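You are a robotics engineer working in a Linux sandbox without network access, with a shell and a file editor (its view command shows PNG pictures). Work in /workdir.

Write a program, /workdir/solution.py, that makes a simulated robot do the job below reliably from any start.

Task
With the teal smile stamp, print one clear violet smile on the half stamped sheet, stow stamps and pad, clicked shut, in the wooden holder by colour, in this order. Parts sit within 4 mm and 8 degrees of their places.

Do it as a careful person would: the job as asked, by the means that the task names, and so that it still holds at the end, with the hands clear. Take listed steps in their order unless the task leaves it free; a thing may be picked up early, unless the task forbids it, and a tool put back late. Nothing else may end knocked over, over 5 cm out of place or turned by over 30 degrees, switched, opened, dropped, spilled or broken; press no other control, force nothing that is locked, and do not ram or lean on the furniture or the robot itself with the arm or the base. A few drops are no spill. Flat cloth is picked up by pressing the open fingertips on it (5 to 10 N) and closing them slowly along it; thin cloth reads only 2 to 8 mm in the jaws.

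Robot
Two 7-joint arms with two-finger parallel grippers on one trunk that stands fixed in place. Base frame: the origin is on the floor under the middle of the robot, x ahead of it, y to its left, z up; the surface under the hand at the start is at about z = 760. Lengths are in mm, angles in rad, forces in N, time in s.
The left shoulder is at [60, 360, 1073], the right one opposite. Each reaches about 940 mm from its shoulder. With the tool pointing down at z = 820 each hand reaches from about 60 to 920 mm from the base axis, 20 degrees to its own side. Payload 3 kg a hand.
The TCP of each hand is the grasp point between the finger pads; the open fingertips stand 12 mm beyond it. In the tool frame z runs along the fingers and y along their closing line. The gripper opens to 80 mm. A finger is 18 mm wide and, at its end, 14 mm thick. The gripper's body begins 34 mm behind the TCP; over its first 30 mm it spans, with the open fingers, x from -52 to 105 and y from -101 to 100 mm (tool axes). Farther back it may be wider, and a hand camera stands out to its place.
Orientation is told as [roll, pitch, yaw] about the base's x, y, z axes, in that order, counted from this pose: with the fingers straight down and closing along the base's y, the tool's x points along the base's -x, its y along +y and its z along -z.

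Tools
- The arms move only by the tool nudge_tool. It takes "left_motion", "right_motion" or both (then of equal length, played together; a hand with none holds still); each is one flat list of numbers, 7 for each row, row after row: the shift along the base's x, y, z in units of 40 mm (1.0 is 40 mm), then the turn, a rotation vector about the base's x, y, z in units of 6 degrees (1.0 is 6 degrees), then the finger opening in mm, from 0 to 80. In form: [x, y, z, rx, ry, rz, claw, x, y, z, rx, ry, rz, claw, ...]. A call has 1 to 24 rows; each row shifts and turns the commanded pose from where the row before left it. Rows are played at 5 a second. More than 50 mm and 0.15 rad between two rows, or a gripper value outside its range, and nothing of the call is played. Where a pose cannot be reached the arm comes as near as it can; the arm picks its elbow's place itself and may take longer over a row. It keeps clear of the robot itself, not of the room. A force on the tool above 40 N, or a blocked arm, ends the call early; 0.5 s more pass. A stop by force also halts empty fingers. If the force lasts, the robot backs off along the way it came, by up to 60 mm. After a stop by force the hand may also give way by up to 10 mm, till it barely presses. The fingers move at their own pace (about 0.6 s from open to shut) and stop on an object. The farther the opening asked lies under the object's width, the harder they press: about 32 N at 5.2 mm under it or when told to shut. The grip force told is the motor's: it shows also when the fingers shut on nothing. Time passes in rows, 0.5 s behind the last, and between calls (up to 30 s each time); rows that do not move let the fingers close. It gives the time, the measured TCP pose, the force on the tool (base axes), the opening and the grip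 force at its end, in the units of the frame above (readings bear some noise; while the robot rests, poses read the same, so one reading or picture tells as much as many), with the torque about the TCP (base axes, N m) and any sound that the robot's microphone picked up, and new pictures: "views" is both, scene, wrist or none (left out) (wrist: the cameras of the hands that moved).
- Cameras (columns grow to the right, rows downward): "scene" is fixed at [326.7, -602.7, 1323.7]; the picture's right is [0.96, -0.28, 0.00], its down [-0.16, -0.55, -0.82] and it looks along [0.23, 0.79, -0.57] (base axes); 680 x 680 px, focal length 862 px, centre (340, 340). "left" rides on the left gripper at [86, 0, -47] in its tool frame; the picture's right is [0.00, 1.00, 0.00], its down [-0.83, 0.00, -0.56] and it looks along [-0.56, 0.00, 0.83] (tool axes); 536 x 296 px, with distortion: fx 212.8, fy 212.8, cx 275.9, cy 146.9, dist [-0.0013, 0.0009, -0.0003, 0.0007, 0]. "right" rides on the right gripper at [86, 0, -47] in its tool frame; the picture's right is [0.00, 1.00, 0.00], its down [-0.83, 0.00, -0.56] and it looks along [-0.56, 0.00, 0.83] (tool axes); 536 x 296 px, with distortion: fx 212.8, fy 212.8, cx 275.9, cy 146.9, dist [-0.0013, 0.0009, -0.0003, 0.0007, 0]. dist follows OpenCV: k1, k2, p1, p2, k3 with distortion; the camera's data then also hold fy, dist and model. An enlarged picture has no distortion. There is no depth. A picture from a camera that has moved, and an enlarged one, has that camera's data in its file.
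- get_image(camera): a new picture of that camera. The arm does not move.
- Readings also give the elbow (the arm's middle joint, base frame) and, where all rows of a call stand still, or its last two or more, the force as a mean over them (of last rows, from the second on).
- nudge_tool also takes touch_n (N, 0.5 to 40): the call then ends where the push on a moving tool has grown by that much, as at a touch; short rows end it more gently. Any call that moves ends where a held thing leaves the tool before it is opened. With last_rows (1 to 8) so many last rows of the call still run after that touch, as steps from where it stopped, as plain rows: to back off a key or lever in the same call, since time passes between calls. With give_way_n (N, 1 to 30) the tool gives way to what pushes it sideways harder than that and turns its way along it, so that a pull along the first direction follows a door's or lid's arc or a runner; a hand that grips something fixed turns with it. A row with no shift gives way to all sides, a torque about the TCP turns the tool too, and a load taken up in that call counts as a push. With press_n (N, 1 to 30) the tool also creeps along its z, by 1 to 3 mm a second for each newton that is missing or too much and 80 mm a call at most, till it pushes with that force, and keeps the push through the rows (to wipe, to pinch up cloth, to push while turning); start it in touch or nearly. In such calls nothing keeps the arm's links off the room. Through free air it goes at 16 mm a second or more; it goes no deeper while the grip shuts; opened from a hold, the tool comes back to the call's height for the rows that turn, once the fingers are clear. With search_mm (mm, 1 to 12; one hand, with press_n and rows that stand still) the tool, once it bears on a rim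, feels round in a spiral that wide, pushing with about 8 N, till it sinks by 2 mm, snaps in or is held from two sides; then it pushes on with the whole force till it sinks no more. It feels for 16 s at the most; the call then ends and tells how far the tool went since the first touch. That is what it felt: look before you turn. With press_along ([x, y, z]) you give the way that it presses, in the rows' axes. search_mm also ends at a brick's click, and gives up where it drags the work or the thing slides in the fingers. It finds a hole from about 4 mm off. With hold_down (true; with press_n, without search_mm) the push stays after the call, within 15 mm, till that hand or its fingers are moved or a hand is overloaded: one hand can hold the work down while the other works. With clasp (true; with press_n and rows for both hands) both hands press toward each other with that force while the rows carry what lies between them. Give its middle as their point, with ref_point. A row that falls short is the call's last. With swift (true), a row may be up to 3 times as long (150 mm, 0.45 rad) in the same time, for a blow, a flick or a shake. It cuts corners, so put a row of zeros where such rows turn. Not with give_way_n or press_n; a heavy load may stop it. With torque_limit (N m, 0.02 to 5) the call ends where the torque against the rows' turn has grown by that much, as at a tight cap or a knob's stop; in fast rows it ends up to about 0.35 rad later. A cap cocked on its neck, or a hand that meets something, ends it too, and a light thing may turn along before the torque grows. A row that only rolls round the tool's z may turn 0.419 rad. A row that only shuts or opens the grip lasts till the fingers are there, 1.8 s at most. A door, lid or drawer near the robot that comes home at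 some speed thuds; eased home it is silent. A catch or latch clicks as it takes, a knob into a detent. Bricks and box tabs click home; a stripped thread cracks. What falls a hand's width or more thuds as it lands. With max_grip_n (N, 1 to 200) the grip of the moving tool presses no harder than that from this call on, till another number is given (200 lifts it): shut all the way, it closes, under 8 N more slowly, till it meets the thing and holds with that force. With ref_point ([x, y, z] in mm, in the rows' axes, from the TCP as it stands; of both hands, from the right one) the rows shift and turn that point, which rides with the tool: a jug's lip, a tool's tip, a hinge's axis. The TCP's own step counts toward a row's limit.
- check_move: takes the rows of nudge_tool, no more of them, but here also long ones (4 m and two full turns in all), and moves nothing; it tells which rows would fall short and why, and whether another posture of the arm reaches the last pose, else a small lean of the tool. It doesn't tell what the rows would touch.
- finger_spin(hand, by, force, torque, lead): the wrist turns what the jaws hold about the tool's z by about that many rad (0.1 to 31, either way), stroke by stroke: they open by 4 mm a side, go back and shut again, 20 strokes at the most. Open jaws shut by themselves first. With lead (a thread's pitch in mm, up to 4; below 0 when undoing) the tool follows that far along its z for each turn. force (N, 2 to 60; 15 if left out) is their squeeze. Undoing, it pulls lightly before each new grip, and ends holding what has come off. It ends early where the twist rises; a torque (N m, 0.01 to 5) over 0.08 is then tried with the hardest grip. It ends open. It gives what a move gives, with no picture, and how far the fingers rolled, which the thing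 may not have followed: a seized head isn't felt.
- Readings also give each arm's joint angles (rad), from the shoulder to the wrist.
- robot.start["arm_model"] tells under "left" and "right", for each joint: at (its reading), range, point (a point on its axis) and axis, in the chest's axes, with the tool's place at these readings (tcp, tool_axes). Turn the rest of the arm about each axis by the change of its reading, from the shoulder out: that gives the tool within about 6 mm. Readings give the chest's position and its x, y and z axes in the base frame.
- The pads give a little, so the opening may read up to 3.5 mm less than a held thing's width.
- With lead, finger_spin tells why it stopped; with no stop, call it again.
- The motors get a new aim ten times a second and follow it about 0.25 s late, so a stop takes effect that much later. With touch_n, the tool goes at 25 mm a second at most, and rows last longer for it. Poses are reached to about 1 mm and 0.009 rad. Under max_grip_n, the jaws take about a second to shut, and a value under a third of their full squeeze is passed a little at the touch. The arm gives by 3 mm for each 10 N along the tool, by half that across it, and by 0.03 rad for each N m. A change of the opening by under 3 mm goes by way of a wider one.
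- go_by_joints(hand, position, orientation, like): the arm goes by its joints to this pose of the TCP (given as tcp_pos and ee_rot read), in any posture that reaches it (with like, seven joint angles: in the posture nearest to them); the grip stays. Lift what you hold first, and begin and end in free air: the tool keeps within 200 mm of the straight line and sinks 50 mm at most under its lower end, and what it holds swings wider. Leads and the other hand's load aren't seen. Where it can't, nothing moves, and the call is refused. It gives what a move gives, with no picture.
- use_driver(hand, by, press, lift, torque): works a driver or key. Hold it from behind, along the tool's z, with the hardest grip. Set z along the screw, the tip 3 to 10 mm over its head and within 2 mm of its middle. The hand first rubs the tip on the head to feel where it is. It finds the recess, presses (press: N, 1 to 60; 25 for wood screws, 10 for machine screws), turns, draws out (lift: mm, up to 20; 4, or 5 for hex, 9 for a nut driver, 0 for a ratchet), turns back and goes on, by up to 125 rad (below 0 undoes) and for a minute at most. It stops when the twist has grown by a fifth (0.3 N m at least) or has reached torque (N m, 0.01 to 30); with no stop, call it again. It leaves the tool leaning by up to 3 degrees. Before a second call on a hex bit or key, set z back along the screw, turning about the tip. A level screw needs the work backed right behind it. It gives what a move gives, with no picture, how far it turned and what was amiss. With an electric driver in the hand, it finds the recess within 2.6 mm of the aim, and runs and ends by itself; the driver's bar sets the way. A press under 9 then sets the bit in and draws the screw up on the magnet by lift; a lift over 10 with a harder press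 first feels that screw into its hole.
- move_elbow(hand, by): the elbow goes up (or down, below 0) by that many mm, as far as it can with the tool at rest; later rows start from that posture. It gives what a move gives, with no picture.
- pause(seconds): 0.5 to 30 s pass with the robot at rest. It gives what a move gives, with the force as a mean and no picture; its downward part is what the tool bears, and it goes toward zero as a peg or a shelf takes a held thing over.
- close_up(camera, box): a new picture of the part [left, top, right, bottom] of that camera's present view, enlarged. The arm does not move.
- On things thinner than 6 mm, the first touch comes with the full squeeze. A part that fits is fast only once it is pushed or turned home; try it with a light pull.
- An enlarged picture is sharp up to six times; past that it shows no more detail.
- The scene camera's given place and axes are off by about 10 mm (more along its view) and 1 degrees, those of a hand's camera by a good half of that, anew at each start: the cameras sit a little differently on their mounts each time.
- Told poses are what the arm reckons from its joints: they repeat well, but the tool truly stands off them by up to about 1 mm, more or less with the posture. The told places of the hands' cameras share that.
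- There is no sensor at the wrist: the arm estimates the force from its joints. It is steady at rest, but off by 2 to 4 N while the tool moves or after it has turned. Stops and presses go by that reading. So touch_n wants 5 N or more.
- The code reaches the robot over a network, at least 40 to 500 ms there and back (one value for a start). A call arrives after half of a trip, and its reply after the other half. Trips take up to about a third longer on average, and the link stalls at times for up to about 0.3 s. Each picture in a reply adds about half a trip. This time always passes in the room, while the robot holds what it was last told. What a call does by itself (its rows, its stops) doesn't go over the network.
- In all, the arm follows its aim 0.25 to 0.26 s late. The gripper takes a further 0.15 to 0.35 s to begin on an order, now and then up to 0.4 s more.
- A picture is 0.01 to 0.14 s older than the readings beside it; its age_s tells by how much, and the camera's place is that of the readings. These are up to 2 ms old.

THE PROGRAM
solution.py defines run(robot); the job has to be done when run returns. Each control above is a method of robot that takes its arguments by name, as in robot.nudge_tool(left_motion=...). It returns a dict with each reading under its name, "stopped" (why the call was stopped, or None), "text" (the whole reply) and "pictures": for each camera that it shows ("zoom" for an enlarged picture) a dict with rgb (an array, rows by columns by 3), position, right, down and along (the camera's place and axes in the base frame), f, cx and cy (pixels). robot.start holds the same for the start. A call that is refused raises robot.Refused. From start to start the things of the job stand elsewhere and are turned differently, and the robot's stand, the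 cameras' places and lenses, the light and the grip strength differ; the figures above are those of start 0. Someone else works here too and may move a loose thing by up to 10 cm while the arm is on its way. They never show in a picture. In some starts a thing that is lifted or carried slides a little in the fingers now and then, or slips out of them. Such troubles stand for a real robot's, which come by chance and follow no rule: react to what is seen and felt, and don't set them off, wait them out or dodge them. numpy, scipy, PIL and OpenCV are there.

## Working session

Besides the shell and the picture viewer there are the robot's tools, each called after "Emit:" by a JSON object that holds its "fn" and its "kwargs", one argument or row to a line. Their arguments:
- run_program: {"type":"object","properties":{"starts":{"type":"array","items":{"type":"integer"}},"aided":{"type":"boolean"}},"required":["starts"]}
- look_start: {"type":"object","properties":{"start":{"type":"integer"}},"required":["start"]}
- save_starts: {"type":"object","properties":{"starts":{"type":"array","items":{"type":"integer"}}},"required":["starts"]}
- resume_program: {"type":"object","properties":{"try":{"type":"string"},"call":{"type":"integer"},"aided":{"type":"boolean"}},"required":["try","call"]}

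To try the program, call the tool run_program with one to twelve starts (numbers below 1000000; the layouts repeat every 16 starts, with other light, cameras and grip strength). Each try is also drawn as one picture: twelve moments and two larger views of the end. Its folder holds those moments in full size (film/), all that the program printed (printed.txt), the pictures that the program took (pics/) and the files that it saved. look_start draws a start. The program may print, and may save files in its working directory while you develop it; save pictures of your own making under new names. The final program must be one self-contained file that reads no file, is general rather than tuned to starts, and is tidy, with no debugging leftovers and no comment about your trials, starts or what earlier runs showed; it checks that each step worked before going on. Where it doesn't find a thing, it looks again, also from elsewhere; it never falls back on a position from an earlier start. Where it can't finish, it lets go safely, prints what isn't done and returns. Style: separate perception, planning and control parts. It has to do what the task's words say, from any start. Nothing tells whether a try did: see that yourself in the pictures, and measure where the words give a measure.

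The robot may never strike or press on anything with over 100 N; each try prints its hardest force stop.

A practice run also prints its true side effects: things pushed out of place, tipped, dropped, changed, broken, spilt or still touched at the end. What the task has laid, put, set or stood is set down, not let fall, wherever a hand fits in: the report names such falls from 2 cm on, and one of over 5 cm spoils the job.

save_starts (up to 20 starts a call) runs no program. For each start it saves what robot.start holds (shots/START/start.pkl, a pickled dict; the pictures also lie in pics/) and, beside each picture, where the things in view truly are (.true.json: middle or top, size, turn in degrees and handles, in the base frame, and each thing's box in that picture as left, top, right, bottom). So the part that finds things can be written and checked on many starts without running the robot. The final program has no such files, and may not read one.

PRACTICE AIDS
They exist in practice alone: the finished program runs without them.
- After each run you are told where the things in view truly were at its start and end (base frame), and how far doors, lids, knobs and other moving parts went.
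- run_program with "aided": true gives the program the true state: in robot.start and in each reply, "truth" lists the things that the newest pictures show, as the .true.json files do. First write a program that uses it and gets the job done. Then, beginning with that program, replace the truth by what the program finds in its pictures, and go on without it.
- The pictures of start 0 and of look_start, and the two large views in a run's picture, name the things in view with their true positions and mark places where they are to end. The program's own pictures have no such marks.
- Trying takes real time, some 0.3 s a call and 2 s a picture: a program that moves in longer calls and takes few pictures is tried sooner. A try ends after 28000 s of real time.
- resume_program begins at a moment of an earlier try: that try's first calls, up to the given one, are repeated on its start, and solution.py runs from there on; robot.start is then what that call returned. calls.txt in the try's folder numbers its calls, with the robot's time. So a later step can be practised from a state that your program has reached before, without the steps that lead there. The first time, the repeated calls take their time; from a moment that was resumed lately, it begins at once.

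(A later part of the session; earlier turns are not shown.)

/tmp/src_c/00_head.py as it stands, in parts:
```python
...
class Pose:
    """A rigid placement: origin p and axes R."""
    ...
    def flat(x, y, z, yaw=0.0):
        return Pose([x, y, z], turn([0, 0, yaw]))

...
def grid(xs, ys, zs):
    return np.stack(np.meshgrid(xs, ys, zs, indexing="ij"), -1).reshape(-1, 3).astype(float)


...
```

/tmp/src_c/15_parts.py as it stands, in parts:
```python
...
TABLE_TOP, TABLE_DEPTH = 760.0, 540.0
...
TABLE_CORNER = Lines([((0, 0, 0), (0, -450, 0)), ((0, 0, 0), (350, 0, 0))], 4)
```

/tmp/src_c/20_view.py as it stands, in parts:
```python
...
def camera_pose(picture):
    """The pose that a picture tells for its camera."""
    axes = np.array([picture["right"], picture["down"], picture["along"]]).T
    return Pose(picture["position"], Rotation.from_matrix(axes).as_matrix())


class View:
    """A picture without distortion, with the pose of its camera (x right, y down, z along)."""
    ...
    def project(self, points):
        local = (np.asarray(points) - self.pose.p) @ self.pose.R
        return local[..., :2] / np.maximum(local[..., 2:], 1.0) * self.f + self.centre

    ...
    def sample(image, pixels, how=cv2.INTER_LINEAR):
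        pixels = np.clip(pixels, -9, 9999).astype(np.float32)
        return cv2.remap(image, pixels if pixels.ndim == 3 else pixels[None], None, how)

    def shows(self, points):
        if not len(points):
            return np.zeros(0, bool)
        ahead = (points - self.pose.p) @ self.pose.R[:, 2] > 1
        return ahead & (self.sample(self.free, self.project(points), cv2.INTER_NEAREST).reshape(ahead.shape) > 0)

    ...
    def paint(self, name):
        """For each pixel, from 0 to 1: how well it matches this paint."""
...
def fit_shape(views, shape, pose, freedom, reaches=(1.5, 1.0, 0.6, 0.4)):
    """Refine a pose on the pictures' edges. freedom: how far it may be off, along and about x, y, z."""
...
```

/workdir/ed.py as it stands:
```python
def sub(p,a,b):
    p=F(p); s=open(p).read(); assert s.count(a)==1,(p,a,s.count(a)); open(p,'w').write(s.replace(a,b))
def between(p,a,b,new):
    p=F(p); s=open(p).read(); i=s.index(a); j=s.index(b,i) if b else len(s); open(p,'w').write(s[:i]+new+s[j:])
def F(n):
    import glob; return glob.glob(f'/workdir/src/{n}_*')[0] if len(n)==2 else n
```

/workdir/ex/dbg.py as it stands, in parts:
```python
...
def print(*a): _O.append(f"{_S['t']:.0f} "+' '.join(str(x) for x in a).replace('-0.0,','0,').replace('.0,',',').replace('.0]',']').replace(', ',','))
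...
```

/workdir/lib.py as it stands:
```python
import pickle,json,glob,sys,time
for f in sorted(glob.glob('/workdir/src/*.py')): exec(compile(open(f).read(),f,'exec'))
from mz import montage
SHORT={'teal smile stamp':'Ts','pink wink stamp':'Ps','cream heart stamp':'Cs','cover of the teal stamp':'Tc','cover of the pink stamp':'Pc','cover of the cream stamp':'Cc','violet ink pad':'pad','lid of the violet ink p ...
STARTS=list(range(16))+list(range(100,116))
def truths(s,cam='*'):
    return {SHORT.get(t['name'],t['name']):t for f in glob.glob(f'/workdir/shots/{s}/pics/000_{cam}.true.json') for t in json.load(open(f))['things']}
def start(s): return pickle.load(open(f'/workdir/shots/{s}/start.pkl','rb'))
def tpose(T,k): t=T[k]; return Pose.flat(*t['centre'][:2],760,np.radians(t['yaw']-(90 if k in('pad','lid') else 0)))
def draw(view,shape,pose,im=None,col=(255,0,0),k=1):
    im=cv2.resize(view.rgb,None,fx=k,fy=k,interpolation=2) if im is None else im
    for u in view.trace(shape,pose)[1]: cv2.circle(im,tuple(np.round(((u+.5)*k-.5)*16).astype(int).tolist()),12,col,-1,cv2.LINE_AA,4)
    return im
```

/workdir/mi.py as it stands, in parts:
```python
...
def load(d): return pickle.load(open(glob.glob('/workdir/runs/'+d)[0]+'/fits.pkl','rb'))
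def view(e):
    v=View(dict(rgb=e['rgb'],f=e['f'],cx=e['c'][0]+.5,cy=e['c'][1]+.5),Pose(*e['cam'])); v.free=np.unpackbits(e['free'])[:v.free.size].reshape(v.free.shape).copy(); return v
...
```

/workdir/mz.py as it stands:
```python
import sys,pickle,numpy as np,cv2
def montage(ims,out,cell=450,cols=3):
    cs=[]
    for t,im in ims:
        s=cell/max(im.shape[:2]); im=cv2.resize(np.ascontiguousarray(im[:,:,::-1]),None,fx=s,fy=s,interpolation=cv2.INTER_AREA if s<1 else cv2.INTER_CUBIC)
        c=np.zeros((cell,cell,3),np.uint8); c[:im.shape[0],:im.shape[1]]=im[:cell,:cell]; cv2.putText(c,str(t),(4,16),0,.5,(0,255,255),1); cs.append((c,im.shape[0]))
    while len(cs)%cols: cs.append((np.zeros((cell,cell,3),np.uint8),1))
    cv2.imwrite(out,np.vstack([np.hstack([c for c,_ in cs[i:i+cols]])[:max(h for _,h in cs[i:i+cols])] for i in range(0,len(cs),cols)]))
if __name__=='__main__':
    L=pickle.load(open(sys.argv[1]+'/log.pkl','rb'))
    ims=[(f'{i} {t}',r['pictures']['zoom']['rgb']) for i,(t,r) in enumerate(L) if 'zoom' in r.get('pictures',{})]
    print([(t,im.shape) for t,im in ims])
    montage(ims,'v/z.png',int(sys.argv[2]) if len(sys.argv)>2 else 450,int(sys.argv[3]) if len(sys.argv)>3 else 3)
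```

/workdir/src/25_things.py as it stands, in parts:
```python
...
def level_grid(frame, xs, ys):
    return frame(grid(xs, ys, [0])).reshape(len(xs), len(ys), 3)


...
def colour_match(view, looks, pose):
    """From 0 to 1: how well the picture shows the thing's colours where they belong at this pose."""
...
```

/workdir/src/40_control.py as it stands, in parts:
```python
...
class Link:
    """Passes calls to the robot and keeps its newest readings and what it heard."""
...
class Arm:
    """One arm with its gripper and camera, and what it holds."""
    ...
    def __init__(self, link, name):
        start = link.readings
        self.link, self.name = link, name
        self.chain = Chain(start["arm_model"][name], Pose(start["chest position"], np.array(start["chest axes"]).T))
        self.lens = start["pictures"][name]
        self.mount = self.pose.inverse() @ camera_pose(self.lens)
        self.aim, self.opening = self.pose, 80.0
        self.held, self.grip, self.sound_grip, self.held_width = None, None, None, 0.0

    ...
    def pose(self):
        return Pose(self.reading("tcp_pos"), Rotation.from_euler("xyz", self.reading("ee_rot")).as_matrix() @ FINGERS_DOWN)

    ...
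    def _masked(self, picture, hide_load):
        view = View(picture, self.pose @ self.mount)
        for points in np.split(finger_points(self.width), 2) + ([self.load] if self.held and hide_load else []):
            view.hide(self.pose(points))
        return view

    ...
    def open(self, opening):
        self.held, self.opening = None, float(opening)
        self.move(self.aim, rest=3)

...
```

Emit:
{"fn": "run_program", "kwargs": {
  "starts": [208,209,210,211,212,213,214,215],
  "aided": false
}}

```text
start 208: the program ran to its end; ended at 410 s after 317 calls; force stops 0; side effects: none; picture: runs/046_start208/film.png
truly, at the start (base frame, mm): teal smile stamp middle [705.0, 24.0, 780.0], turned -113.0 degrees; half stamped sheet middle [623.0, -241.0, 760.0], its own corners [[463.0, -155.0, 760.0], [489.0, -364.0, 760.0], [784.0, -327.0, 760.0], [758.0, -119.0, 761.0]], 100% lying open; wooden stamp holder middle [682.0, 190.0, 774.0], turned -112.0 degrees; violet ink pad middle [518.0, -93.0, 766.0], turned 100.0 degrees; cover of the teal stamp middle [518.0, 15.0, 763.0], turned 7.0 degrees; cover of the pink stamp middle [505.0, 193.0, 763.0], turned 86.0 degrees; cover of the cream stamp middle [545.0, 95.0, 763.0], turned 87.0 degrees; lid of the violet ink pad middle [692.0, -47.0, 766.0], turned -102.0 degrees; pink wink stamp middle [603.0, 53.0, 780.0], turned 87.0 degrees; cream heart stamp middle [776.0, 46.0, 780.0], turned -21.0 degrees
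truly, at the end (base frame, mm): teal smile stamp middle [623.0, 165.0, 802.0], turned -57.0 degrees; half stamped sheet middle [623.0, -241.0, 760.0], its own corners [[463.0, -155.0, 760.0], [489.0, -364.0, 760.0], [784.0, -327.0, 760.0], [758.0, -119.0, 761.0]], 100% lying open; wooden stamp holder middle [682.0, 190.0, 774.0], turned -112.0 degrees; violet ink pad middle [694.0, 223.0, 786.0], turned -112.0 degrees; cover of the teal stamp middle [623.0, 165.0, 783.0], turned 75.0 degrees; cover of the pink stamp middle [665.0, 148.0, 783.0], turned 41.0 degrees; cover of the cream stamp middle [708.0, 131.0, 783.0], turned 65.0 degrees; lid of the violet ink pad middle [693.0, 220.0, 790.0], turned -112.0 degrees; pink wink stamp middle [665.0, 148.0, 802.0], turned 53.0 degrees; cream heart stamp middle [708.0, 131.0, 802.0], turned -9.0 degrees
106 inked 0.4 | 241 SLID #57 False ([1.4,0.1,-1.2],[0,-1,-0]) | 410 cpu 27

start 209: the program ran to its end; ended at 412 s after 339 calls; force stops 0; side effects: none; picture: runs/046_start209/film.png
truly, at the start (base frame, mm): teal smile stamp middle [789.0, -122.0, 780.0], turned -82.0 degrees; half stamped sheet middle [723.0, -391.0, 760.0], its own corners [[563.0, -305.0, 760.0], [589.0, -514.0, 760.0], [884.0, -477.0, 760.0], [858.0, -269.0, 761.0]], 100% lying open; wooden stamp holder middle [762.0, 31.0, 774.0], turned -88.0 degrees; violet ink pad middle [658.0, -233.0, 766.0], turned -78.0 degrees; cover of the teal stamp middle [657.0, -111.0, 763.0], turned -172.0 degrees; cover of the pink stamp middle [630.0, -20.0, 763.0], turned 22.0 degrees; cover of the cream stamp middle [596.0, -127.0, 763.0], turned 77.0 degrees; lid of the violet ink pad middle [798.0, -207.0, 766.0], turned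 -108.0 degrees; pink wink stamp middle [705.0, -129.0, 780.0], turned 40.0 degrees; cream heart stamp middle [889.0, -114.0, 780.0], turned 9.0 degrees
truly, at the end (base frame, mm): teal smile stamp middle [717.0, -17.0, 802.0], turned -156.0 degrees; half stamped sheet middle [723.0, -391.0, 760.0], its own corners [[563.0, -305.0, 760.0], [589.0, -514.0, 760.0], [883.0, -477.0, 760.0], [858.0, -269.0, 761.0]], 100% lying open; wooden stamp holder middle [762.0, 31.0, 774.0], turned -88.0 degrees; violet ink pad middle [761.0, 65.0, 786.0], turned -88.0 degrees; cover of the teal stamp middle [717.0, -17.0, 783.0], turned 124.0 degrees; cover of the pink stamp middle [763.0, -16.0, 783.0], turned 14.0 degrees; cover of the cream stamp middle [809.0, -14.0, 783.0], turned -91.0 degrees; lid of the violet ink pad middle [762.0, 62.0, 790.0], turned -88.0 degrees; pink wink stamp middle [763.0, -16.0, 802.0], turned 43.0 degrees; cream heart stamp middle [809.0, -14.0, 802.0], turned 33.0 degrees
54 SLID #22 False ([-1.5,0,0.6],[0,-2,0]) | 98 inked 0.39 | 128 SLID #38 False ([-0.8,0.1,0.2],[0,3,-0]) | 208 SLID #61 False ([-0.2,0,0.5],[0,4,0]) | 412 cpu 36

start 210: the program ran to its end; ended at 422 s after 341 calls; force stops 0; side effects: none; picture: runs/046_start210/film.png
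truly, at the start (base frame, mm): teal smile stamp middle [741.0, 19.0, 780.0], turned -98.0 degrees; half stamped sheet middle [673.0, -241.0, 760.0], its own corners [[513.0, -155.0, 760.0], [539.0, -364.0, 760.0], [834.0, -327.0, 760.0], [808.0, -119.0, 761.0]], 100% lying open; wooden stamp holder middle [685.0, 187.0, 774.0], turned -92.0 degrees; violet ink pad middle [645.0, -65.0, 766.0], turned -15.0 degrees; cover of the teal stamp middle [623.0, 36.0, 763.0], turned 74.0 degrees; cover of the pink stamp middle [572.0, 256.0, 763.0], turned 98.0 degrees; cover of the cream stamp middle [558.0, 96.0, 763.0], turned -116.0 degrees; lid of the violet ink pad middle [798.0, -73.0, 766.0], turned -83.0 degrees; pink wink stamp middle [685.0, 38.0, 780.0], turned 44.0 degrees; cream heart stamp middle [874.0, 192.0, 780.0], turned 7.0 degrees
truly, at the end (base frame, mm): teal smile stamp middle [638.0, 143.0, 802.0], turned -8.0 degrees; half stamped sheet middle [673.0, -241.0, 760.0], its own corners [[513.0, -155.0, 760.0], [539.0, -364.0, 760.0], [834.0, -327.0, 760.0], [808.0, -119.0, 761.0]], 100% lying open; wooden stamp holder middle [685.0, 187.0, 774.0], turned -92.0 degrees; violet ink pad middle [686.0, 220.0, 786.0], turned -91.0 degrees; cover of the teal stamp middle [638.0, 143.0, 783.0], turned 163.0 degrees; cover of the pink stamp middle [684.0, 141.0, 783.0], turned 62.0 degrees; cover of the cream stamp middle [729.0, 139.0, 783.0], turned -61.0 degrees; lid of the violet ink pad middle [686.0, 218.0, 790.0], turned -91.0 degrees; pink wink stamp middle [684.0, 141.0, 802.0], turned 31.0 degrees; cream heart stamp middle [729.0, 139.0, 802.0], turned 29.0 degrees
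107 inked 0.4 | 422 cpu 29

start 211: the program ran to its end; ended at 425 s after 319 calls; force stops 0; side effects: none; picture: runs/046_start211/film.png
truly, at the start (base frame, mm): teal smile stamp middle [805.0, -163.0, 780.0], turned -71.0 degrees; half stamped sheet middle [673.0, -441.0, 760.0], its own corners [[513.0, -355.0, 760.0], [539.0, -564.0, 760.0], [834.0, -527.0, 760.0], [808.0, -319.0, 761.0]], 100% lying open; wooden stamp holder middle [736.0, 10.0, 774.0], turned -144.0 degrees; violet ink pad middle [636.0, -260.0, 766.0], turned -93.0 degrees; cover of the teal stamp middle [576.0, -155.0, 763.0], turned -36.0 degrees; cover of the pink stamp middle [553.0, 55.0, 763.0], turned -162.0 degrees; cover of the cream stamp middle [597.0, -83.0, 763.0], turned -71.0 degrees; lid of the violet ink pad middle [809.0, -253.0, 766.0], turned -95.0 degrees; pink wink stamp middle [647.0, -172.0, 780.0], turned 13.0 degrees; cream heart stamp middle [893.0, -95.0, 780.0], turned 53.0 degrees
truly, at the end (base frame, mm): teal smile stamp middle [671.0, 19.0, 802.0], turned -10.0 degrees; half stamped sheet middle [673.0, -441.0, 760.0], its own corners [[513.0, -355.0, 760.0], [539.0, -564.0, 760.0], [833.0, -527.0, 760.0], [808.0, -319.0, 761.0]], 100% lying open; wooden stamp holder middle [736.0, 10.0, 774.0], turned -143.0 degrees; violet ink pad middle [763.0, 30.0, 786.0], turned -144.0 degrees; cover of the teal stamp middle [671.0, 19.0, 783.0], turned 12.0 degrees; cover of the pink stamp middle [699.0, -18.0, 783.0], turned 55.0 degrees; cover of the cream stamp middle [727.0, -55.0, 783.0], turned -79.0 degrees; lid of the violet ink pad middle [761.0, 28.0, 790.0], turned -144.0 degrees; pink wink stamp middle [699.0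, -18.0, 802.0], turned -51.0 degrees; cream heart stamp middle [727.0, -55.0, 802.0], turned 157.0 degrees
117 inked 0.4 | 144 SLID #41 False ([-0.8,-0.1,1],[0,0,-0]) | 425 cpu 26

start 212: the program ran to its end; ended at 375 s after 324 calls; force stops 0; side effects: none; picture: runs/046_start212/film.png
truly, at the start (base frame, mm): teal smile stamp middle [748.0, -116.0, 780.0], turned -100.0 degrees; half stamped sheet middle [673.0, -441.0, 760.0], its own corners [[513.0, -355.0, 760.0], [539.0, -564.0, 760.0], [834.0, -527.0, 760.0], [808.0, -319.0, 761.0]], 100% lying open; wooden stamp holder middle [738.0, 39.0, 774.0], turned 142.0 degrees; violet ink pad middle [608.0, -252.0, 766.0], turned -59.0 degrees; cover of the teal stamp middle [597.0, -132.0, 763.0], turned -65.0 degrees; cover of the pink stamp middle [586.0, 11.0, 763.0], turned 53.0 degrees; cover of the cream stamp middle [660.0, -159.0, 763.0], turned -167.0 degrees; lid of the violet ink pad middle [820.0, -262.0, 766.0], turned -81.0 degrees; pink wink stamp middle [690.0, -96.0, 780.0], turned -25.0 degrees; cream heart stamp middle [795.0, -138.0, 780.0], turned -118.0 degrees
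truly, at the end (base frame, mm): teal smile stamp middle [730.0, 103.0, 802.0], turned 165.0 degrees; half stamped sheet middle [673.0, -441.0, 760.0], its own corners [[513.0, -355.0, 760.0], [539.0, -564.0, 760.0], [834.0, -527.0, 760.0], [808.0, -319.0, 761.0]], 100% lying open; wooden stamp holder middle [738.0, 39.0, 774.0], turned 142.0 degrees; violet ink pad middle [765.0, 18.0, 786.0], turned 142.0 degrees; cover of the teal stamp middle [730.0, 103.0, 783.0], turned -137.0 degrees; cover of the pink stamp middle [701.0, 66.0, 783.0], turned 95.0 degrees; cover of the cream stamp middle [673.0, 30.0, 783.0], turned -103.0 degrees; lid of the violet ink pad middle [763.0, 19.0, 790.0], turned 142.0 degrees; pink wink stamp middle [701.0, 66.0, 802.0], turned 27.0 degrees; cream heart stamp middle [673.0, 30.0, 802.0], turned -44.0 degrees
104 inked 0.42 | 165 SLID #47 False ([-1,0,1.2],[0,0,-0]) | 375 cpu 29

start 213: the program ran to its end; ended at 417 s after 328 calls; force stops 0; side effects: none; picture: runs/046_start213/film.png
truly, at the start (base frame, mm): teal smile stamp middle [774.0, 39.0, 780.0], turned -96.0 degrees; half stamped sheet middle [673.0, -241.0, 760.0], its own corners [[513.0, -155.0, 760.0], [539.0, -364.0, 760.0], [834.0, -327.0, 760.0], [808.0, -119.0, 761.0]], 100% lying open; wooden stamp holder middle [726.0, 191.0, 774.0], turned -103.0 degrees; violet ink pad middle [614.0, -74.0, 766.0], turned -123.0 degrees; cover of the teal stamp middle [563.0, 37.0, 763.0], turned -91.0 degrees; cover of the pink stamp middle [571.0, 243.0, 763.0], turned -42.0 degrees; cover of the cream stamp middle [575.0, 113.0, 763.0], turned -94.0 degrees; lid of the violet ink pad middle [762.0, -59.0, 766.0], turned -76.0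 degrees; pink wink stamp middle [616.0, 32.0, 780.0], turned -85.0 degrees; cream heart stamp middle [838.0, 41.0, 780.0], turned 149.0 degrees
truly, at the end (base frame, mm): teal smile stamp middle [671.0, 157.0, 802.0], turned -87.0 degrees; half stamped sheet middle [673.0, -241.0, 760.0], its own corners [[513.0, -155.0, 760.0], [539.0, -364.0, 760.0], [834.0, -327.0, 760.0], [808.0, -119.0, 761.0]], 100% lying open; wooden stamp holder middle [725.0, 191.0, 774.0], turned -103.0 degrees; violet ink pad middle [732.0, 226.0, 786.0], turned -103.0 degrees; cover of the teal stamp middle [671.0, 157.0, 783.0], turned -71.0 degrees; cover of the pink stamp middle [715.0, 146.0, 783.0], turned -133.0 degrees; lid of the violet ink pad middle [731.0, 223.0, 790.0], turned -103.0 degrees; pink wink stamp middle [715.0, 146.0, 802.0], turned -65.0 degrees; cream heart stamp middle [759.0, 136.0, 802.0], turned -167.0 degrees
108 inked 0.42 | 417 cpu 25

start 214: the program ran to its end; ended at 491 s after 375 calls; force stops 0; side effects: none; picture: runs/046_start214/film.png
truly, at the start (base frame, mm): teal smile stamp middle [732.0, 11.0, 780.0], turned -92.0 degrees; half stamped sheet middle [673.0, -241.0, 760.0], its own corners [[513.0, -155.0, 760.0], [539.0, -364.0, 760.0], [834.0, -327.0, 760.0], [808.0, -119.0, 761.0]], 100% lying open; wooden stamp holder middle [763.0, 157.0, 774.0], turned -47.0 degrees; violet ink pad middle [583.0, -57.0, 766.0], turned -92.0 degrees; cover of the teal stamp middle [568.0, 40.0, 763.0], turned -104.0 degrees; cover of the pink stamp middle [586.0, 256.0, 763.0], turned 118.0 degrees; cover of the cream stamp middle [595.0, 121.0, 763.0], turned -109.0 degrees; lid of the violet ink pad middle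 [786.0, -68.0, 766.0], turned -105.0 degrees; pink wink stamp middle [669.0, 25.0, 780.0], turned -5.0 degrees; cream heart stamp middle [828.0, 12.0, 780.0], turned 94.0 degrees
truly, at the end (base frame, mm): teal smile stamp middle [761.0, 92.0, 802.0], turned 120.0 degrees; half stamped sheet middle [673.0, -241.0, 760.0], its own corners [[513.0, -155.0, 760.0], [539.0, -364.0, 760.0], [834.0, -327.0, 760.0], [808.0, -119.0, 761.0]], 100% lying open; wooden stamp holder middle [763.0, 157.0, 774.0], turned -47.0 degrees; violet ink pad middle [739.0, 182.0, 786.0], turned -47.0 degrees; cover of the teal stamp middle [761.0, 92.0, 783.0], turned 96.0 degrees; cover of the pink stamp middle [794.0, 123.0, 783.0], turned 93.0 degrees; cover of the cream stamp middle [828.0, 154.0, 783.0], turned 148.0 degrees; lid of the violet ink pad middle [741.0, 180.0, 790.0], turned -47.0 degrees; pink wink stamp middle [794.0, 123.0, 802.0], turned 72.0 degrees; cream heart stamp middle [828.0, 154.0, 802.0], turned 171.0 degrees
36 SLID #16 False ([1.1,0,-0.5],[0,-2,-0]) | 108 inked 0.4 | 211 SLID #49 False ([-2.2,0,1.6],[0,0,-0]) | 310 shut the pad: the robot refused go_by_joints: it found no way there; nothing moved | 360 shut the pad: the pad did not click shut; it stopped 1.0 mm over its seat | 363 SLID #74 False ([0.2,0.3,-0.8],[-1,0,0]) | 363 aside lid [596.5,74.7,760] [0,0,36] | 491 cpu 38

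start 215: the program ran to its end; ended at 175 s after 137 calls; force stops 0; side effects: none; picture: runs/046_start215/film.png
truly, at the start (base frame, mm): teal smile stamp middle [754.0, -72.0, 780.0], turned -86.0 degrees; half stamped sheet middle [673.0, -341.0, 760.0], its own corners [[513.0, -255.0, 760.0], [539.0, -464.0, 760.0], [834.0, -427.0, 760.0], [808.0, -219.0, 761.0]], 100% lying open; wooden stamp holder middle [717.0, 141.0, 774.0], turned 128.0 degrees; violet ink pad middle [607.0, -150.0, 766.0], turned -95.0 degrees; cover of the teal stamp middle [544.0, -67.0, 763.0], turned 114.0 degrees; cover of the pink stamp middle [558.0, 126.0, 763.0], turned 139.0 degrees; cover of the cream stamp middle [545.0, 17.0, 763.0], turned -161.0 degrees; lid of the violet ink pad middle [812.0, -150.0, 766.0], turned -103.0 degrees; pink wink stamp middle [696.0, -58.0, 780.0], turned 9.0 degrees; cream heart stamp middle [848.0, -41.0, 780.0], turned -140.0 degrees
truly, at the end (base frame, mm): teal smile stamp middle [754.0, -72.0, 780.0], turned -86.0 degrees; half stamped sheet middle [673.0, -341.0, 760.0], its own corners [[513.0, -255.0, 760.0], [539.0, -464.0, 760.0], [834.0, -427.0, 760.0], [808.0, -219.0, 761.0]], 100% lying open; wooden stamp holder middle [717.0, 141.0, 774.0], turned 128.0 degrees; violet ink pad middle [607.0, -150.0, 766.0], turned -95.0 degrees; cover of the teal stamp middle [544.0, -67.0, 763.0], turned 114.0 degrees; cover of the pink stamp middle [558.0, 126.0, 763.0], turned 139.0 degrees; cover of the cream stamp middle [545.0, 17.0, 763.0], turned -161.0 degrees; lid of the violet ink pad middle [812.0, -150.0, 766.0], turned -103.0 degrees; pink wink stamp middle [696.0, -58.0, 780.0], turned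 9.0 degrees; cream heart stamp middle [848.0, -41.0, 780.0], turned -140.0 degrees
84 find a blank place: not found: holder,pink cover | 165 find a blank place: not found: holder,pink cover | 175 not done: find a blank place,ink the teal stamp,print the smile,check the print,shut the teal stamp,stow the teal stamp,shut the pink stamp,stow t | 175 cpu 24
```

```bash
cd /workdir; head -50 runs/046_start215/out.txt | cut -c1-200; cat mi.py; ls runs/046_start215/pics | head -20; ls shots | wc -l; cat t27.py
```

```text
0    mount [94.9,-0.8,-48.3] [-34,0.2,89.5] 0.99
0    mount [84.1,-0.9,-43.3] [-34.2,0.4,89.2] 1.00
0    corner None
4    corner ([489.9,38.6,760],[0,0,0.2])
12    corner None
12    #3 see pad [607.9,-152.4,760] [0,0,175.1] d 0.5 sc 1.00 col 1.00 
12    #4 see lid [812.9,-151.3,760] [0,0,167] d 1.4 sc 0.98 col 1.00 
12    #5 see cream stamp [848.1,-42.8,760] [0,0,0.2] d 4.1 sc 0.97 col 1.00 
12    #6 see pink stamp [696.6,-61,760] [0,0,0.2] d 1.7 sc 0.95 col 1.00 
12    #7 see teal stamp [754.2,-73.8,760] [0,0,0.2] d 0.4 sc 0.94 col 1.00 
12    #8 NOT pink cover [698.3,-34.9,760] [0,0,0.2] d 9.7 sc 0.00 col 0.00 
12    #9 see cream cover [546,13.6,760] [0,0,0.2] d 5.8 sc 0.98 col 1.00 
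12    #10 see sheet [675.2,-343,760] [0,0,7.2] d 1.8 sc 1.00 col 1.00 
12    #11 NOT pink cover [698,-35.1,760] [0,0,0.2] d 9.3 sc 0.00 col 0.00 
20    #13 NOT teal cover [735.2,-54.8,760] [0,0,0.2] d 4.3 sc 0.00 col 0.00 
20    #14 NOT pink cover [672.5,-42,760] [0,0,0.2] d 10.1 sc 0.00 col 0.00 
25    #16 see teal cover [544.9,-69,760] [0,0,0.2] d 0.6 sc 0.98 col 1.00 
28    #18 NOT pink cover [628.1,-848.3,760] [0,0,0.2] d 6.9 sc 0.27 col 0.50 
28    #19 NOT pink cover [608.2,-850.7,760] [0,0,0.2] d 7.8 sc 0.12 col 0.68 
28    #20 NOT pink cover [583,-852.8,760] [0,0,0.2] d 3.1 sc 0.16 col 0.62 
28    #21 NOT pink cover [628.1,-848.6,760] [0,0,0] d 3.1 sc 0.24 col 0.50 
28    #22 NOT pink cover [627.7,-848.3,760] [0,0,0] d 1.3 sc 0.26 col 0.51 
38    #25 NOT holder [556.9,-180.8,760] [0,0,-52] d 6.1 sc 0.09 col 0.50 
45    #27 NOT pink cover [715.4,-24.7,760] [0,0,0.2] d 3.5 sc 0.00 col 0.00 
45    #28 NOT pink cover [706,-41.3,760] [0,0,0.2] d 6.4 sc 0.00 col 0.00 
68    corner None
68    #31 NOT pink cover [556,-849,760] [0,0,0.2] d 0.7 sc 0.36 col 0.95 
68    #32 NOT pink cover [628.3,-844.3,760] [0,0,0.2] d 5.5 sc 0.36 col 0.78 
68    #33 NOT pink cover [573.8,-847.8,760] [0,0,0.2] d 7.0 sc 0.32 col 0.89 
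68    #34 NOT pink cover [628.1,-843.5,760] [0,0,0] d 5.6 sc 0.40 col 0.89 
68    #35 NOT pink cover [556,-849.5,760] [0,0,0] d 7.8 sc 0.41 col 0.93 
68    #36 NOT pink cover [556,-849.5,760] [0,0,0] d 8.6 sc 0.39 col 0.92 
81    #40 NOT holder [548.2,-184.1,760] [0,0,-53.4] d 6.0 sc 0.11 col 0.65 
84    #42 NOT pink cover [708.8,-22.4,760] [0,0,0.2] d 5.7 sc 0.00 col 0.00 
84    #43 NOT pink cover [717.6,-40.2,760] [0,0,0.2] d 8.5 sc 0.00 col 0.00 
84 find a blank place: not found: holder,pink cover
98    corner None
98    #45 NOT pink cover [690.2,-43.2,760] [0,0,0.2] d 4.8 sc 0.00 col 0.00 
98    #46 NOT pink cover [690.3,-43.4,760] [0,0,0.2] d 5.0 sc 0.00 col 0.00 
104    #48 NOT pink cover [672,-42.7,760] [0,0,0.2] d 10.4 sc 0.00 col 0.00 
111    #51 NOT pink cover [628.1,-847.9,760] [0,0,0.2] d 7.3 sc 0.26 col 0.51 
111    #52 NOT pink cover [693.9,-51.4,760] [0,0,0.2] d 13.1 sc 0.00 col 0.00 
111    #53 NOT pink cover [607.8,-849.7,760] [0,0,0.2] d 6.0 sc 0.12 col 0.67 
111    #54 NOT pink cover [628.2,-847.5,760] [0,0,-0] d 2.0 sc 0.24 col 0.51 
111    #55 NOT pink cover [551.5,-863.1,760] [0,0,0] d 7.0 sc 0.35 col 0.93 
111    #56 NOT pink cover [628.5,-848.3,760] [0,0,-0] d 3.4 sc 0.24 col 0.55 
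123    #59 NOT holder [546.5,-184,760] [0,0,-51.5] d 7.7 sc 0.10 col 0.61 
130    #61 NOT pink cover [715.8,-24.7,760] [0,0,0.2] d 3.9 sc 0.00 col 0.00 
130    #62 NOT pink cover [708.1,-39.9,760] [0,0,0.2] d 8.0 sc 0.00 col 0.00 
152    corner None
from lib import *
def load(d): return pickle.load(open(glob.glob('/workdir/runs/'+d)[0]+'/fits.pkl','rb'))
def view(e):
    v=View(dict(rgb=e['rgb'],f=e['f'],cx=e['c'][0]+.5,cy=e['c'][1]+.5),Pose(*e['cam'])); v.free=np.unpackbits(e['free'])[:v.free.size].reshape(v.free.shape).copy(); return v
def im(e): return draw(view(e),globals()[e['shape']],Pose(*e['pose'])) if e['shape'] else e['rgb']
if __name__=='__main__':
    ims=[]
    for a in sys.argv[3:]:
        d,sel=a.split(':'); F=load(d)
        for q in sel.split(','): ims+=[(f"#{i} {e['tag']}",im(e)) for i,e in enumerate(F) if (q.isdigit() and i==int(q)) or (not q.isdigit() and q in e['tag'])]
    montage(ims,'v/z.png',int(sys.argv[1]),int(sys.argv[2]))
000_left.json
000_left.png
000_right.json
000_right.png
000_scene.json
000_scene.png
001_zoom.json
001_zoom.png
002_zoom.json
002_zoom.png
003_zoom.json
003_zoom.png
004_zoom.json
004_zoom.png
005_left.json
005_left.png
008_left.json
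008_left.png
014_right.json
014_right.png
32
from mi import *
R={0:[],1:[]}; t0=time.time()
for e in pickle.load(open('wides.pkl','rb')):
    v=view(e)
    if not v.shows(np.array([e['centre']],float))[0]: continue
    t=Thing('x',stamp_looks(e['colour'],globals()[e['shape']]) if e['kind']=='stamp' else cover_looks(e['colour']))
    if e['fallen']: t.lose(np.array(e['centre']))
    found=[]
    for rest in t.rests(): found+=[p for p in poses_by_colour(v,t.looks,Pose(e['corner']),rest) if colour_match(v,t.looks,p)>.5 and (p(t.shape.hull)[:,2].min()-760-(19.8 if e['centre'][2]>785 else 0))**2<4][:4]
    found.sort(key=lambda p:-promise(v,t.looks,p)); d=[np.linalg.norm(p(t.shape.middle)-e['centre']) for p in found]
    r=next((k for k,x in enumerate(d) if x<16),None); R[e['fallen']].append(r)
    if r is None or r>1: print(e['id'],e['colour'],e['kind'],r,end='; ')
print('\n',Counter(R[0]),Counter(R[1]),time.time()-t0)
```

```bash
cd /workdir; python3 mi.py 536 2 '046_start215:0,1,2,30'
```

```text
(no output)
```

View /workdir/v/z.png

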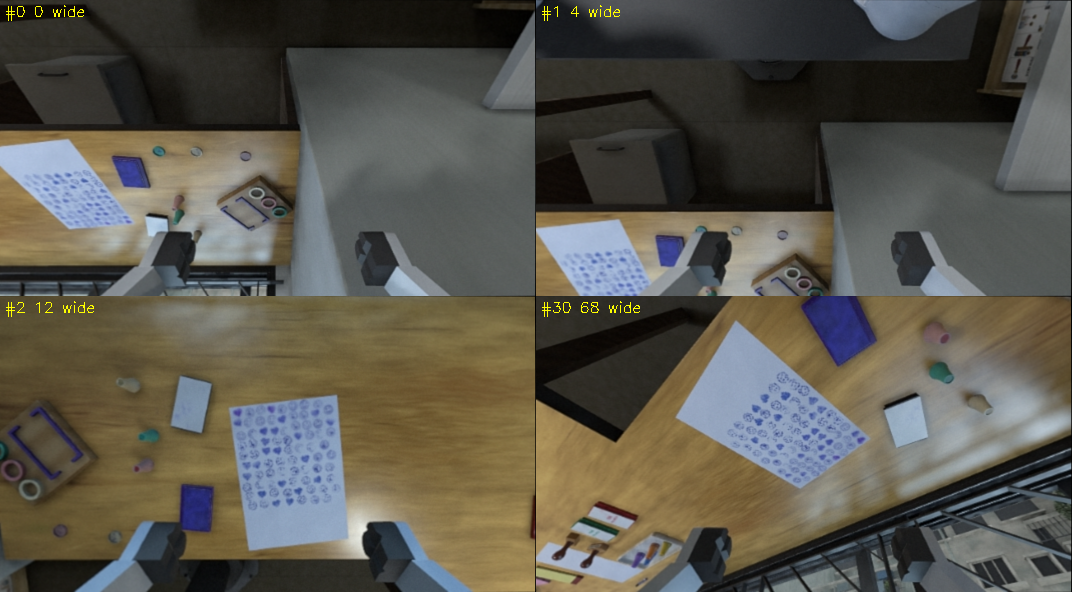

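View /workdir/runs/046_start215/pics/000_scene.png

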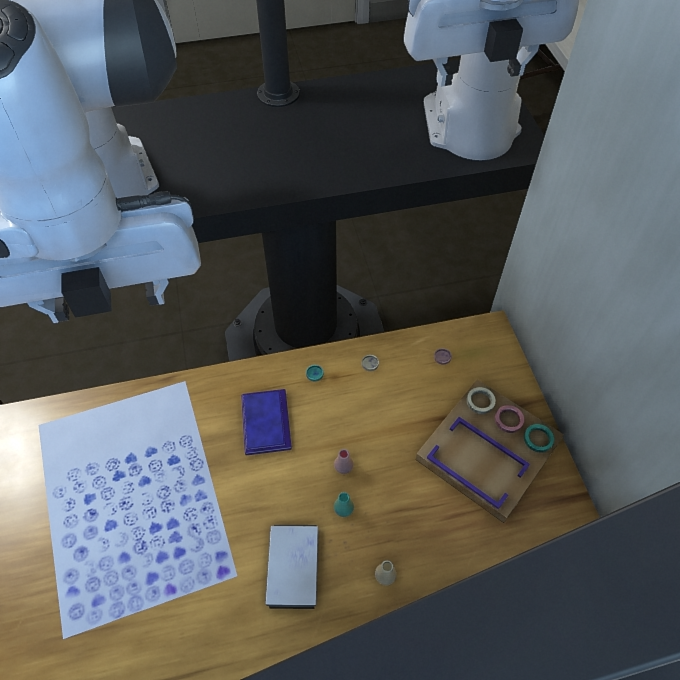

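```bash
cd /workdir; cat lib.py | head -60; cat > t28.py <<'EOF'
from mi import *
F=load('046_start215'); ims=[]
for k in (0,1,2):
    view_=view(F[k]); v=view_
    cells = level_grid(Pose([0, 0, TABLE_TOP]), np.arange(200, 900, 3), np.arange(-700, 900, 3))
    tone = v.sample(v.paint("wood") * v.tones[..., 1], v.project(cells)) * v.shows(cells)
    print(np.median(tone[tone>.5]), np.median(v.rgb))
    wood = tone > 0.5 * np.median(tone[tone > 0.5])
    ims+=[('t',np.repeat(np.clip(tone*80,0,255).astype(np.uint8)[...,None],3,2)),('w',np.repeat((wood*255).astype(np.uint8)[...,None],3,2))]
montage(ims,'v/z.png',536,2)
EOF
python3 t28.py; grep -h corner runs/04[1-6]*/out.txt | awk '{print $3=="None"?"None":"ok"}' | sort | uniq -c; for d in runs/04[1-6]*; do echo -n "$(basename $d): "; grep -h corner $d/out.txt | head -3 | awk '{printf "%s %s; ", $1,$3}'; echo; done | cut -c1-150
```

```text
import pickle,json,glob,sys,time
for f in sorted(glob.glob('/workdir/src/*.py')): exec(compile(open(f).read(),f,'exec'))
from mz import montage
SHORT={'teal smile stamp':'Ts','pink wink stamp':'Ps','cream heart stamp':'Cs','cover of the teal stamp':'Tc','cover of the pink stamp':'Pc','cover of the cream stamp':'Cc','violet ink pad':'pad','lid of the violet ink pad':'lid','wooden stamp holder':'hold','half stamped sheet':'sheet'}
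STARTS=list(range(16))+list(range(100,116))
def truths(s,cam='*'):
    return {SHORT.get(t['name'],t['name']):t for f in glob.glob(f'/workdir/shots/{s}/pics/000_{cam}.true.json') for t in json.load(open(f))['things']}
def start(s): return pickle.load(open(f'/workdir/shots/{s}/start.pkl','rb'))
def tpose(T,k): t=T[k]; return Pose.flat(*t['centre'][:2],760,np.radians(t['yaw']-(90 if k in('pad','lid') else 0)))
def draw(view,shape,pose,im=None,col=(255,0,0),k=1):
    im=cv2.resize(view.rgb,None,fx=k,fy=k,interpolation=2) if im is None else im
    for u in view.trace(shape,pose)[1]: cv2.circle(im,tuple(np.round(((u+.5)*k-.5)*16).astype(int).tolist()),12,col,-1,cv2.LINE_AA,4)
    return im
1.327421 86.0
1.960175 54.0
0.9958338 93.0
     70 None
     39 ok
041_start1: 0 ([539.9,198.2,760],[0,0,0.2]); 10 ([500.4,193.9,760],[0,0,0.6]); 
041_start12: 0 ([441.3,499.3,760],[0,0,0.3]); 9 None; 
042_start11: 0 ([490.6,248.3,760],[0,0,0.1]); 11 None; 
042_start13: 0 ([489.8,300.7,760],[0,0,0.3]); 13 None; 
042_start14: 0 ([490.3,349.1,760],[0,0,0.3]); 9 None; 
042_start2: 0 ([490.2,347.5,760],[0,0,0.3]); 10 None; 
042_start3: 0 ([492.2,149.8,760],[0,0,0.2]); 10 ([493.8,145.5,760],[0,0,0.5]); 
042_start4: 0 ([490,148,760],[0,0,0.3]); 10 ([493.7,144.8,760],[0,0,0.5]); 
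042_start5: 0 ([490.4,351.7,760],[0,0,0.2]); 8 None; 
042_start7: 2 None; 6 ([482.1,241.7,760],[0,0,0.9]); 14 None; 
043_start11: 0 ([490.7,248.3,760],[0,0,0.1]); 11 None; 
043_start12: 0 ([441.3,499.3,760],[0,0,0.3]); 9 None; 
043_start4: 0 ([490,148,760],[0,0,0.3]); 10 ([493.8,143.5,760],[0,0,0.4]); 
043_start5: 0 ([490.4,351.5,760],[0,0,0.2]); 8 None; 
044_start1: 0 ([539.9,198.3,760],[0,0,0.2]); 10 None; 
044_start3: 0 ([492.2,149.8,760],[0,0,0.2]); 10 ([495.6,145.1,760],[0,0,0.3]); 173 ([494.8,145.3,760],[0,0,0.3]); 
044_start5: 0 ([490.4,351.6,760],[0,0,0.2]); 8 None; 
045_start0: 0 ([440.2,349.8,760],[0,0,0.4]); 9 None; 83 None; 
045_start10: 0 ([489.7,348.9,760],[0,0,0.4]); 9 None; 324 None; 
045_start6: 0 ([490.4,349.1,760],[0,0,0.2]); 9 ([449.8,342.9,760],[0,0,0.3]); 
045_start9: 0 ([490.9,249.6,760],[0,0,0.3]); 8 None; 
046_start208: 0 ([439.9,350,760],[0,0,0.4]); 10 None; 
046_start209: 0 ([540.4,199.4,760],[0,0,0.2]); 9 None; 
046_start210: 0 ([489.4,350.3,760],[0,0,0.5]); 9 None; 
046_start211: 0 ([491,148.1,760],[0,0,0.2]); 12 ([496.1,144.2,760],[0,0,0.3]); 
046_start212: 0 ([492.6,149.9,760],[0,0,0.2]); 8 ([495.1,146.7,760],[0,0,0.3]); 
046_start213: 0 ([492.5,348.8,760],[0,0,0.5]); 11 None; 
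046_start214: 0 ([490.1,349.2,760],[0,0,0.3]); 9 None; 
046_start215: 0 None; 4 ([489.9,38.6,760],[0,0,0.2]); 12 None; 
```

View /workdir/v/z.png

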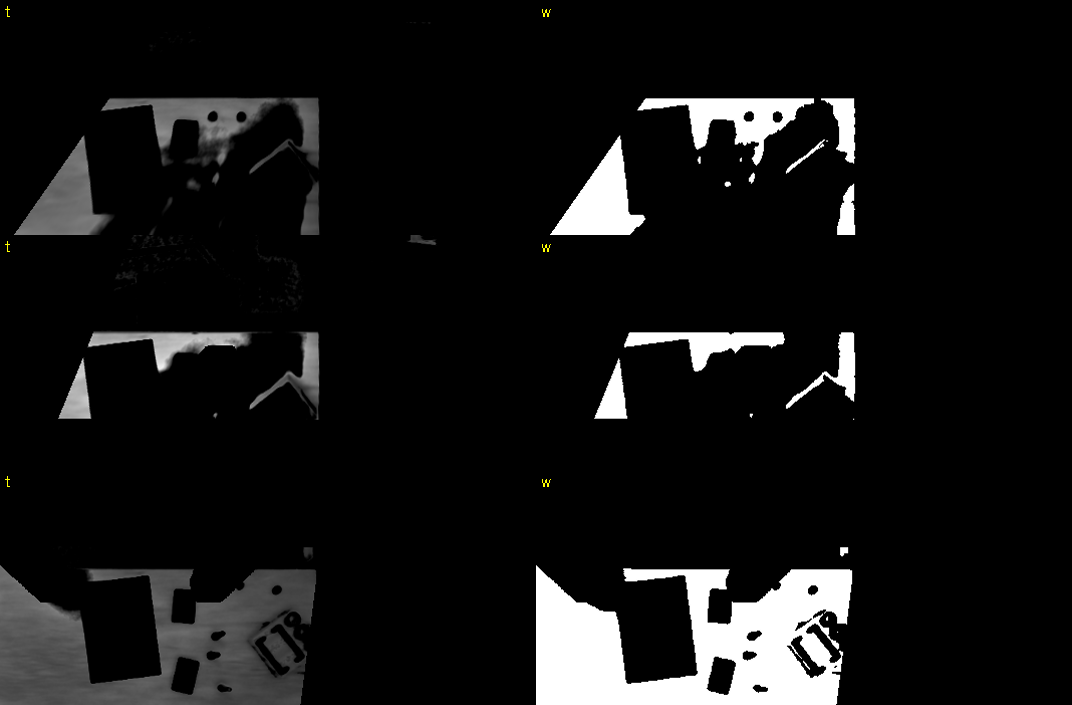

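```bash
cd /workdir; cat > /tmp/e3.py <<'EOF'
from ed import *
between('25','def find_corner(view):','def colour_match(','''def wooden_quadrant(view):
    """The corner of that quadrant of the table's level which holds the most wood and the least of anything else."""
    xs, ys = np.arange(1000, 100, -3.0), np.arange(-800, 900, 3.0)
    tone = view.paint("wood") * view.tones[..., 1]
    wood = (tone > 0.5 * np.median(np.r_[tone[tone > 0.5], 1])).astype(np.uint8)
    worth = (cv2.morphologyEx(wood, cv2.MORPH_OPEN, np.ones((5, 5), np.uint8)) - np.float32(0.1)) * view.free
    quadrants = []
    for yaw in np.radians(np.arange(-24, 24.1, 1)):
        frame = Pose.flat(0, 0, TABLE_TOP, yaw)
        total = view.sample(worth, view.project(level_grid(frame, xs, ys))).cumsum(0).cumsum(1)
        i, j = np.unravel_index(total.argmax(), total.shape)
        quadrants.append((total.max(), frame @ Pose([xs[i], ys[j], 0])))
    return max(quadrants, key=lambda entry: entry[0])[1]


def find_corner(view):
    """The table's front corner at the wall (x runs into the table, y into the wall), or None."""
    fit = fit_shape([view], TABLE_CORNER, wooden_quadrant(view), [9, 9, 0.01, 1e-4, 1e-4, 0.03], (9, 6, 4, 2))
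    beyond = (grid([-20], np.arange(-400, 0, 20), [0]), grid(np.arange(0, 400, 20), [20], [0]))
    both_edges = all(view.shows(fit.pose(points)).mean() > 0.35 for points in beyond)
    return fit.pose if both_edges and fit.support > 0.62 else None


''')
EOF
PYTHONPATH=. python3 /tmp/e3.py; cat > t29.py <<'EOF'
from mi import *
import os,re
from PIL import Image
def tc(s):
    T=truths(s%16); return np.array(T['sheet']['centre'][:2])+[-180,587]
def pic(f):
    d=json.load(open(f[:-4]+'.json')); d['rgb']=np.array(Image.open(f).convert('RGB')); return d
def rep(c,s): return None if c is None else np.round(np.r_[c.p[:2]-tc(s),np.degrees(c.yaw)]).astype(int).tolist()
if __name__=='__main__':
  t0=time.time()
  for d in sorted(glob.glob('shots/*'),key=lambda d:int(d.split('/')[1]))[int(sys.argv[1]):]:
    s=int(d.split('/')[1]); S=start(s)
    class R: start=S
    L=Link(R); out=[]
    for n in('left','right'):
        a=Arm(L,n); out.append(rep(find_corner(a._masked(S['pictures'][n],True)),s))
    p=S['pictures']['scene']; v=View(p,camera_pose(p)); out+=[rep(find_corner(v),s),rep(wooden_quadrant(v),s)]
    print(s,str(out).replace(' ',''))
  print(time.time()-t0)
EOF
python3 t29.py 0
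```

```text
0 [[-1,0,0],None,[3,-21,0],[5,-21,0]]
1 [None,None,None,[-165,-52,16]]
2 [None,None,[-1,-42,0],[2,-42,-1]]
3 [None,None,None,[-176,-61,17]]
4 [None,None,None,[-65,-43,6]]
5 [None,None,[-4,-23,0],[-6,-24,0]]
6 [None,None,None,[23,52,-4]]
7 [None,None,None,[113,175,-24]]
8 [[2,-1,0],None,None,[17,12,-4]]
9 [None,None,None,[41,104,-11]]
10 [None,[-7,-14,0],[-26,21,1],[-24,24,0]]
11 [None,None,[20,-33,-1],[19,-32,-1]]
12 [[5,-3,0],[-1,-6,0],[1,-28,0],[2,-30,0]]
13 [None,[2,7,0],[-17,-1,0],[-15,-1,0]]
14 [None,None,[-2,-20,0],[0,-18,0]]
15 [[-9,1,0],None,[17,-14,1],[17,-16,1]]
100 [[-2,0,-1],None,None,[-11,4,2]]
101 [None,None,[9,-7,1],[12,-6,0]]
102 [None,None,None,[53,68,-11]]
103 [None,None,None,[-204,-124,21]]
104 [[-1,1,1],None,None,[32,-116,0]]
105 [None,None,None,[-206,-113,23]]
106 [[-1,2,0],None,[1,6,0],[3,6,0]]
107 [None,[-7,-14,-1],None,[22,119,-11]]
108 [[5,3,0],None,None,[5,-27,0]]
109 [None,None,[20,-16,0],[21,-10,0]]
110 [None,None,None,[19,24,-7]]
111 [[-2,3,0],[1,8,0],[10,21,-2],[5,19,-1]]
112 [[-1,0,0],None,[0,23,-1],[3,25,-1]]
113 [None,None,None,[-186,-121,23]]
114 [[-8,4,-1],None,None,[75,160,-20]]
115 [None,None,None,[-60,3,4]]
77.43255257606506
```

```bash
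cd /workdir; cat > t30.py <<'EOF'
from t29 import *
ims=[]
for s in (1,3,7,103):
    S=start(s)
    class R: start=S
    a=Arm(Link(R),'left'); p=S['pictures']['scene']
    for v in (a._masked(S['pictures']['left'],True),View(p,camera_pose(p))):
        tone = v.paint("wood") * v.tones[..., 1]
        wood = (tone > 0.5 * np.median(np.r_[tone[tone > 0.5], 1])).astype(np.uint8)
        im_=v.rgb.copy(); im_[wood>0,1]=255; q=wooden_quadrant(v); print(s,rep(q,s)); ims.append((str(s),draw(v,TABLE_CORNER,q,im_)))
montage(ims[::2]+ims[1::2],'v/z.png',400,4)
EOF
python3 t30.py
```

```text
1 [-65, -18, 7]
1 [-165, -52, 16]
3 [-33, -5, 4]
3 [-176, -61, 17]
7 [-52, -12, 6]
7 [113, 175, -24]
103 [-36, -15, 4]
103 [-204, -124, 21]
```

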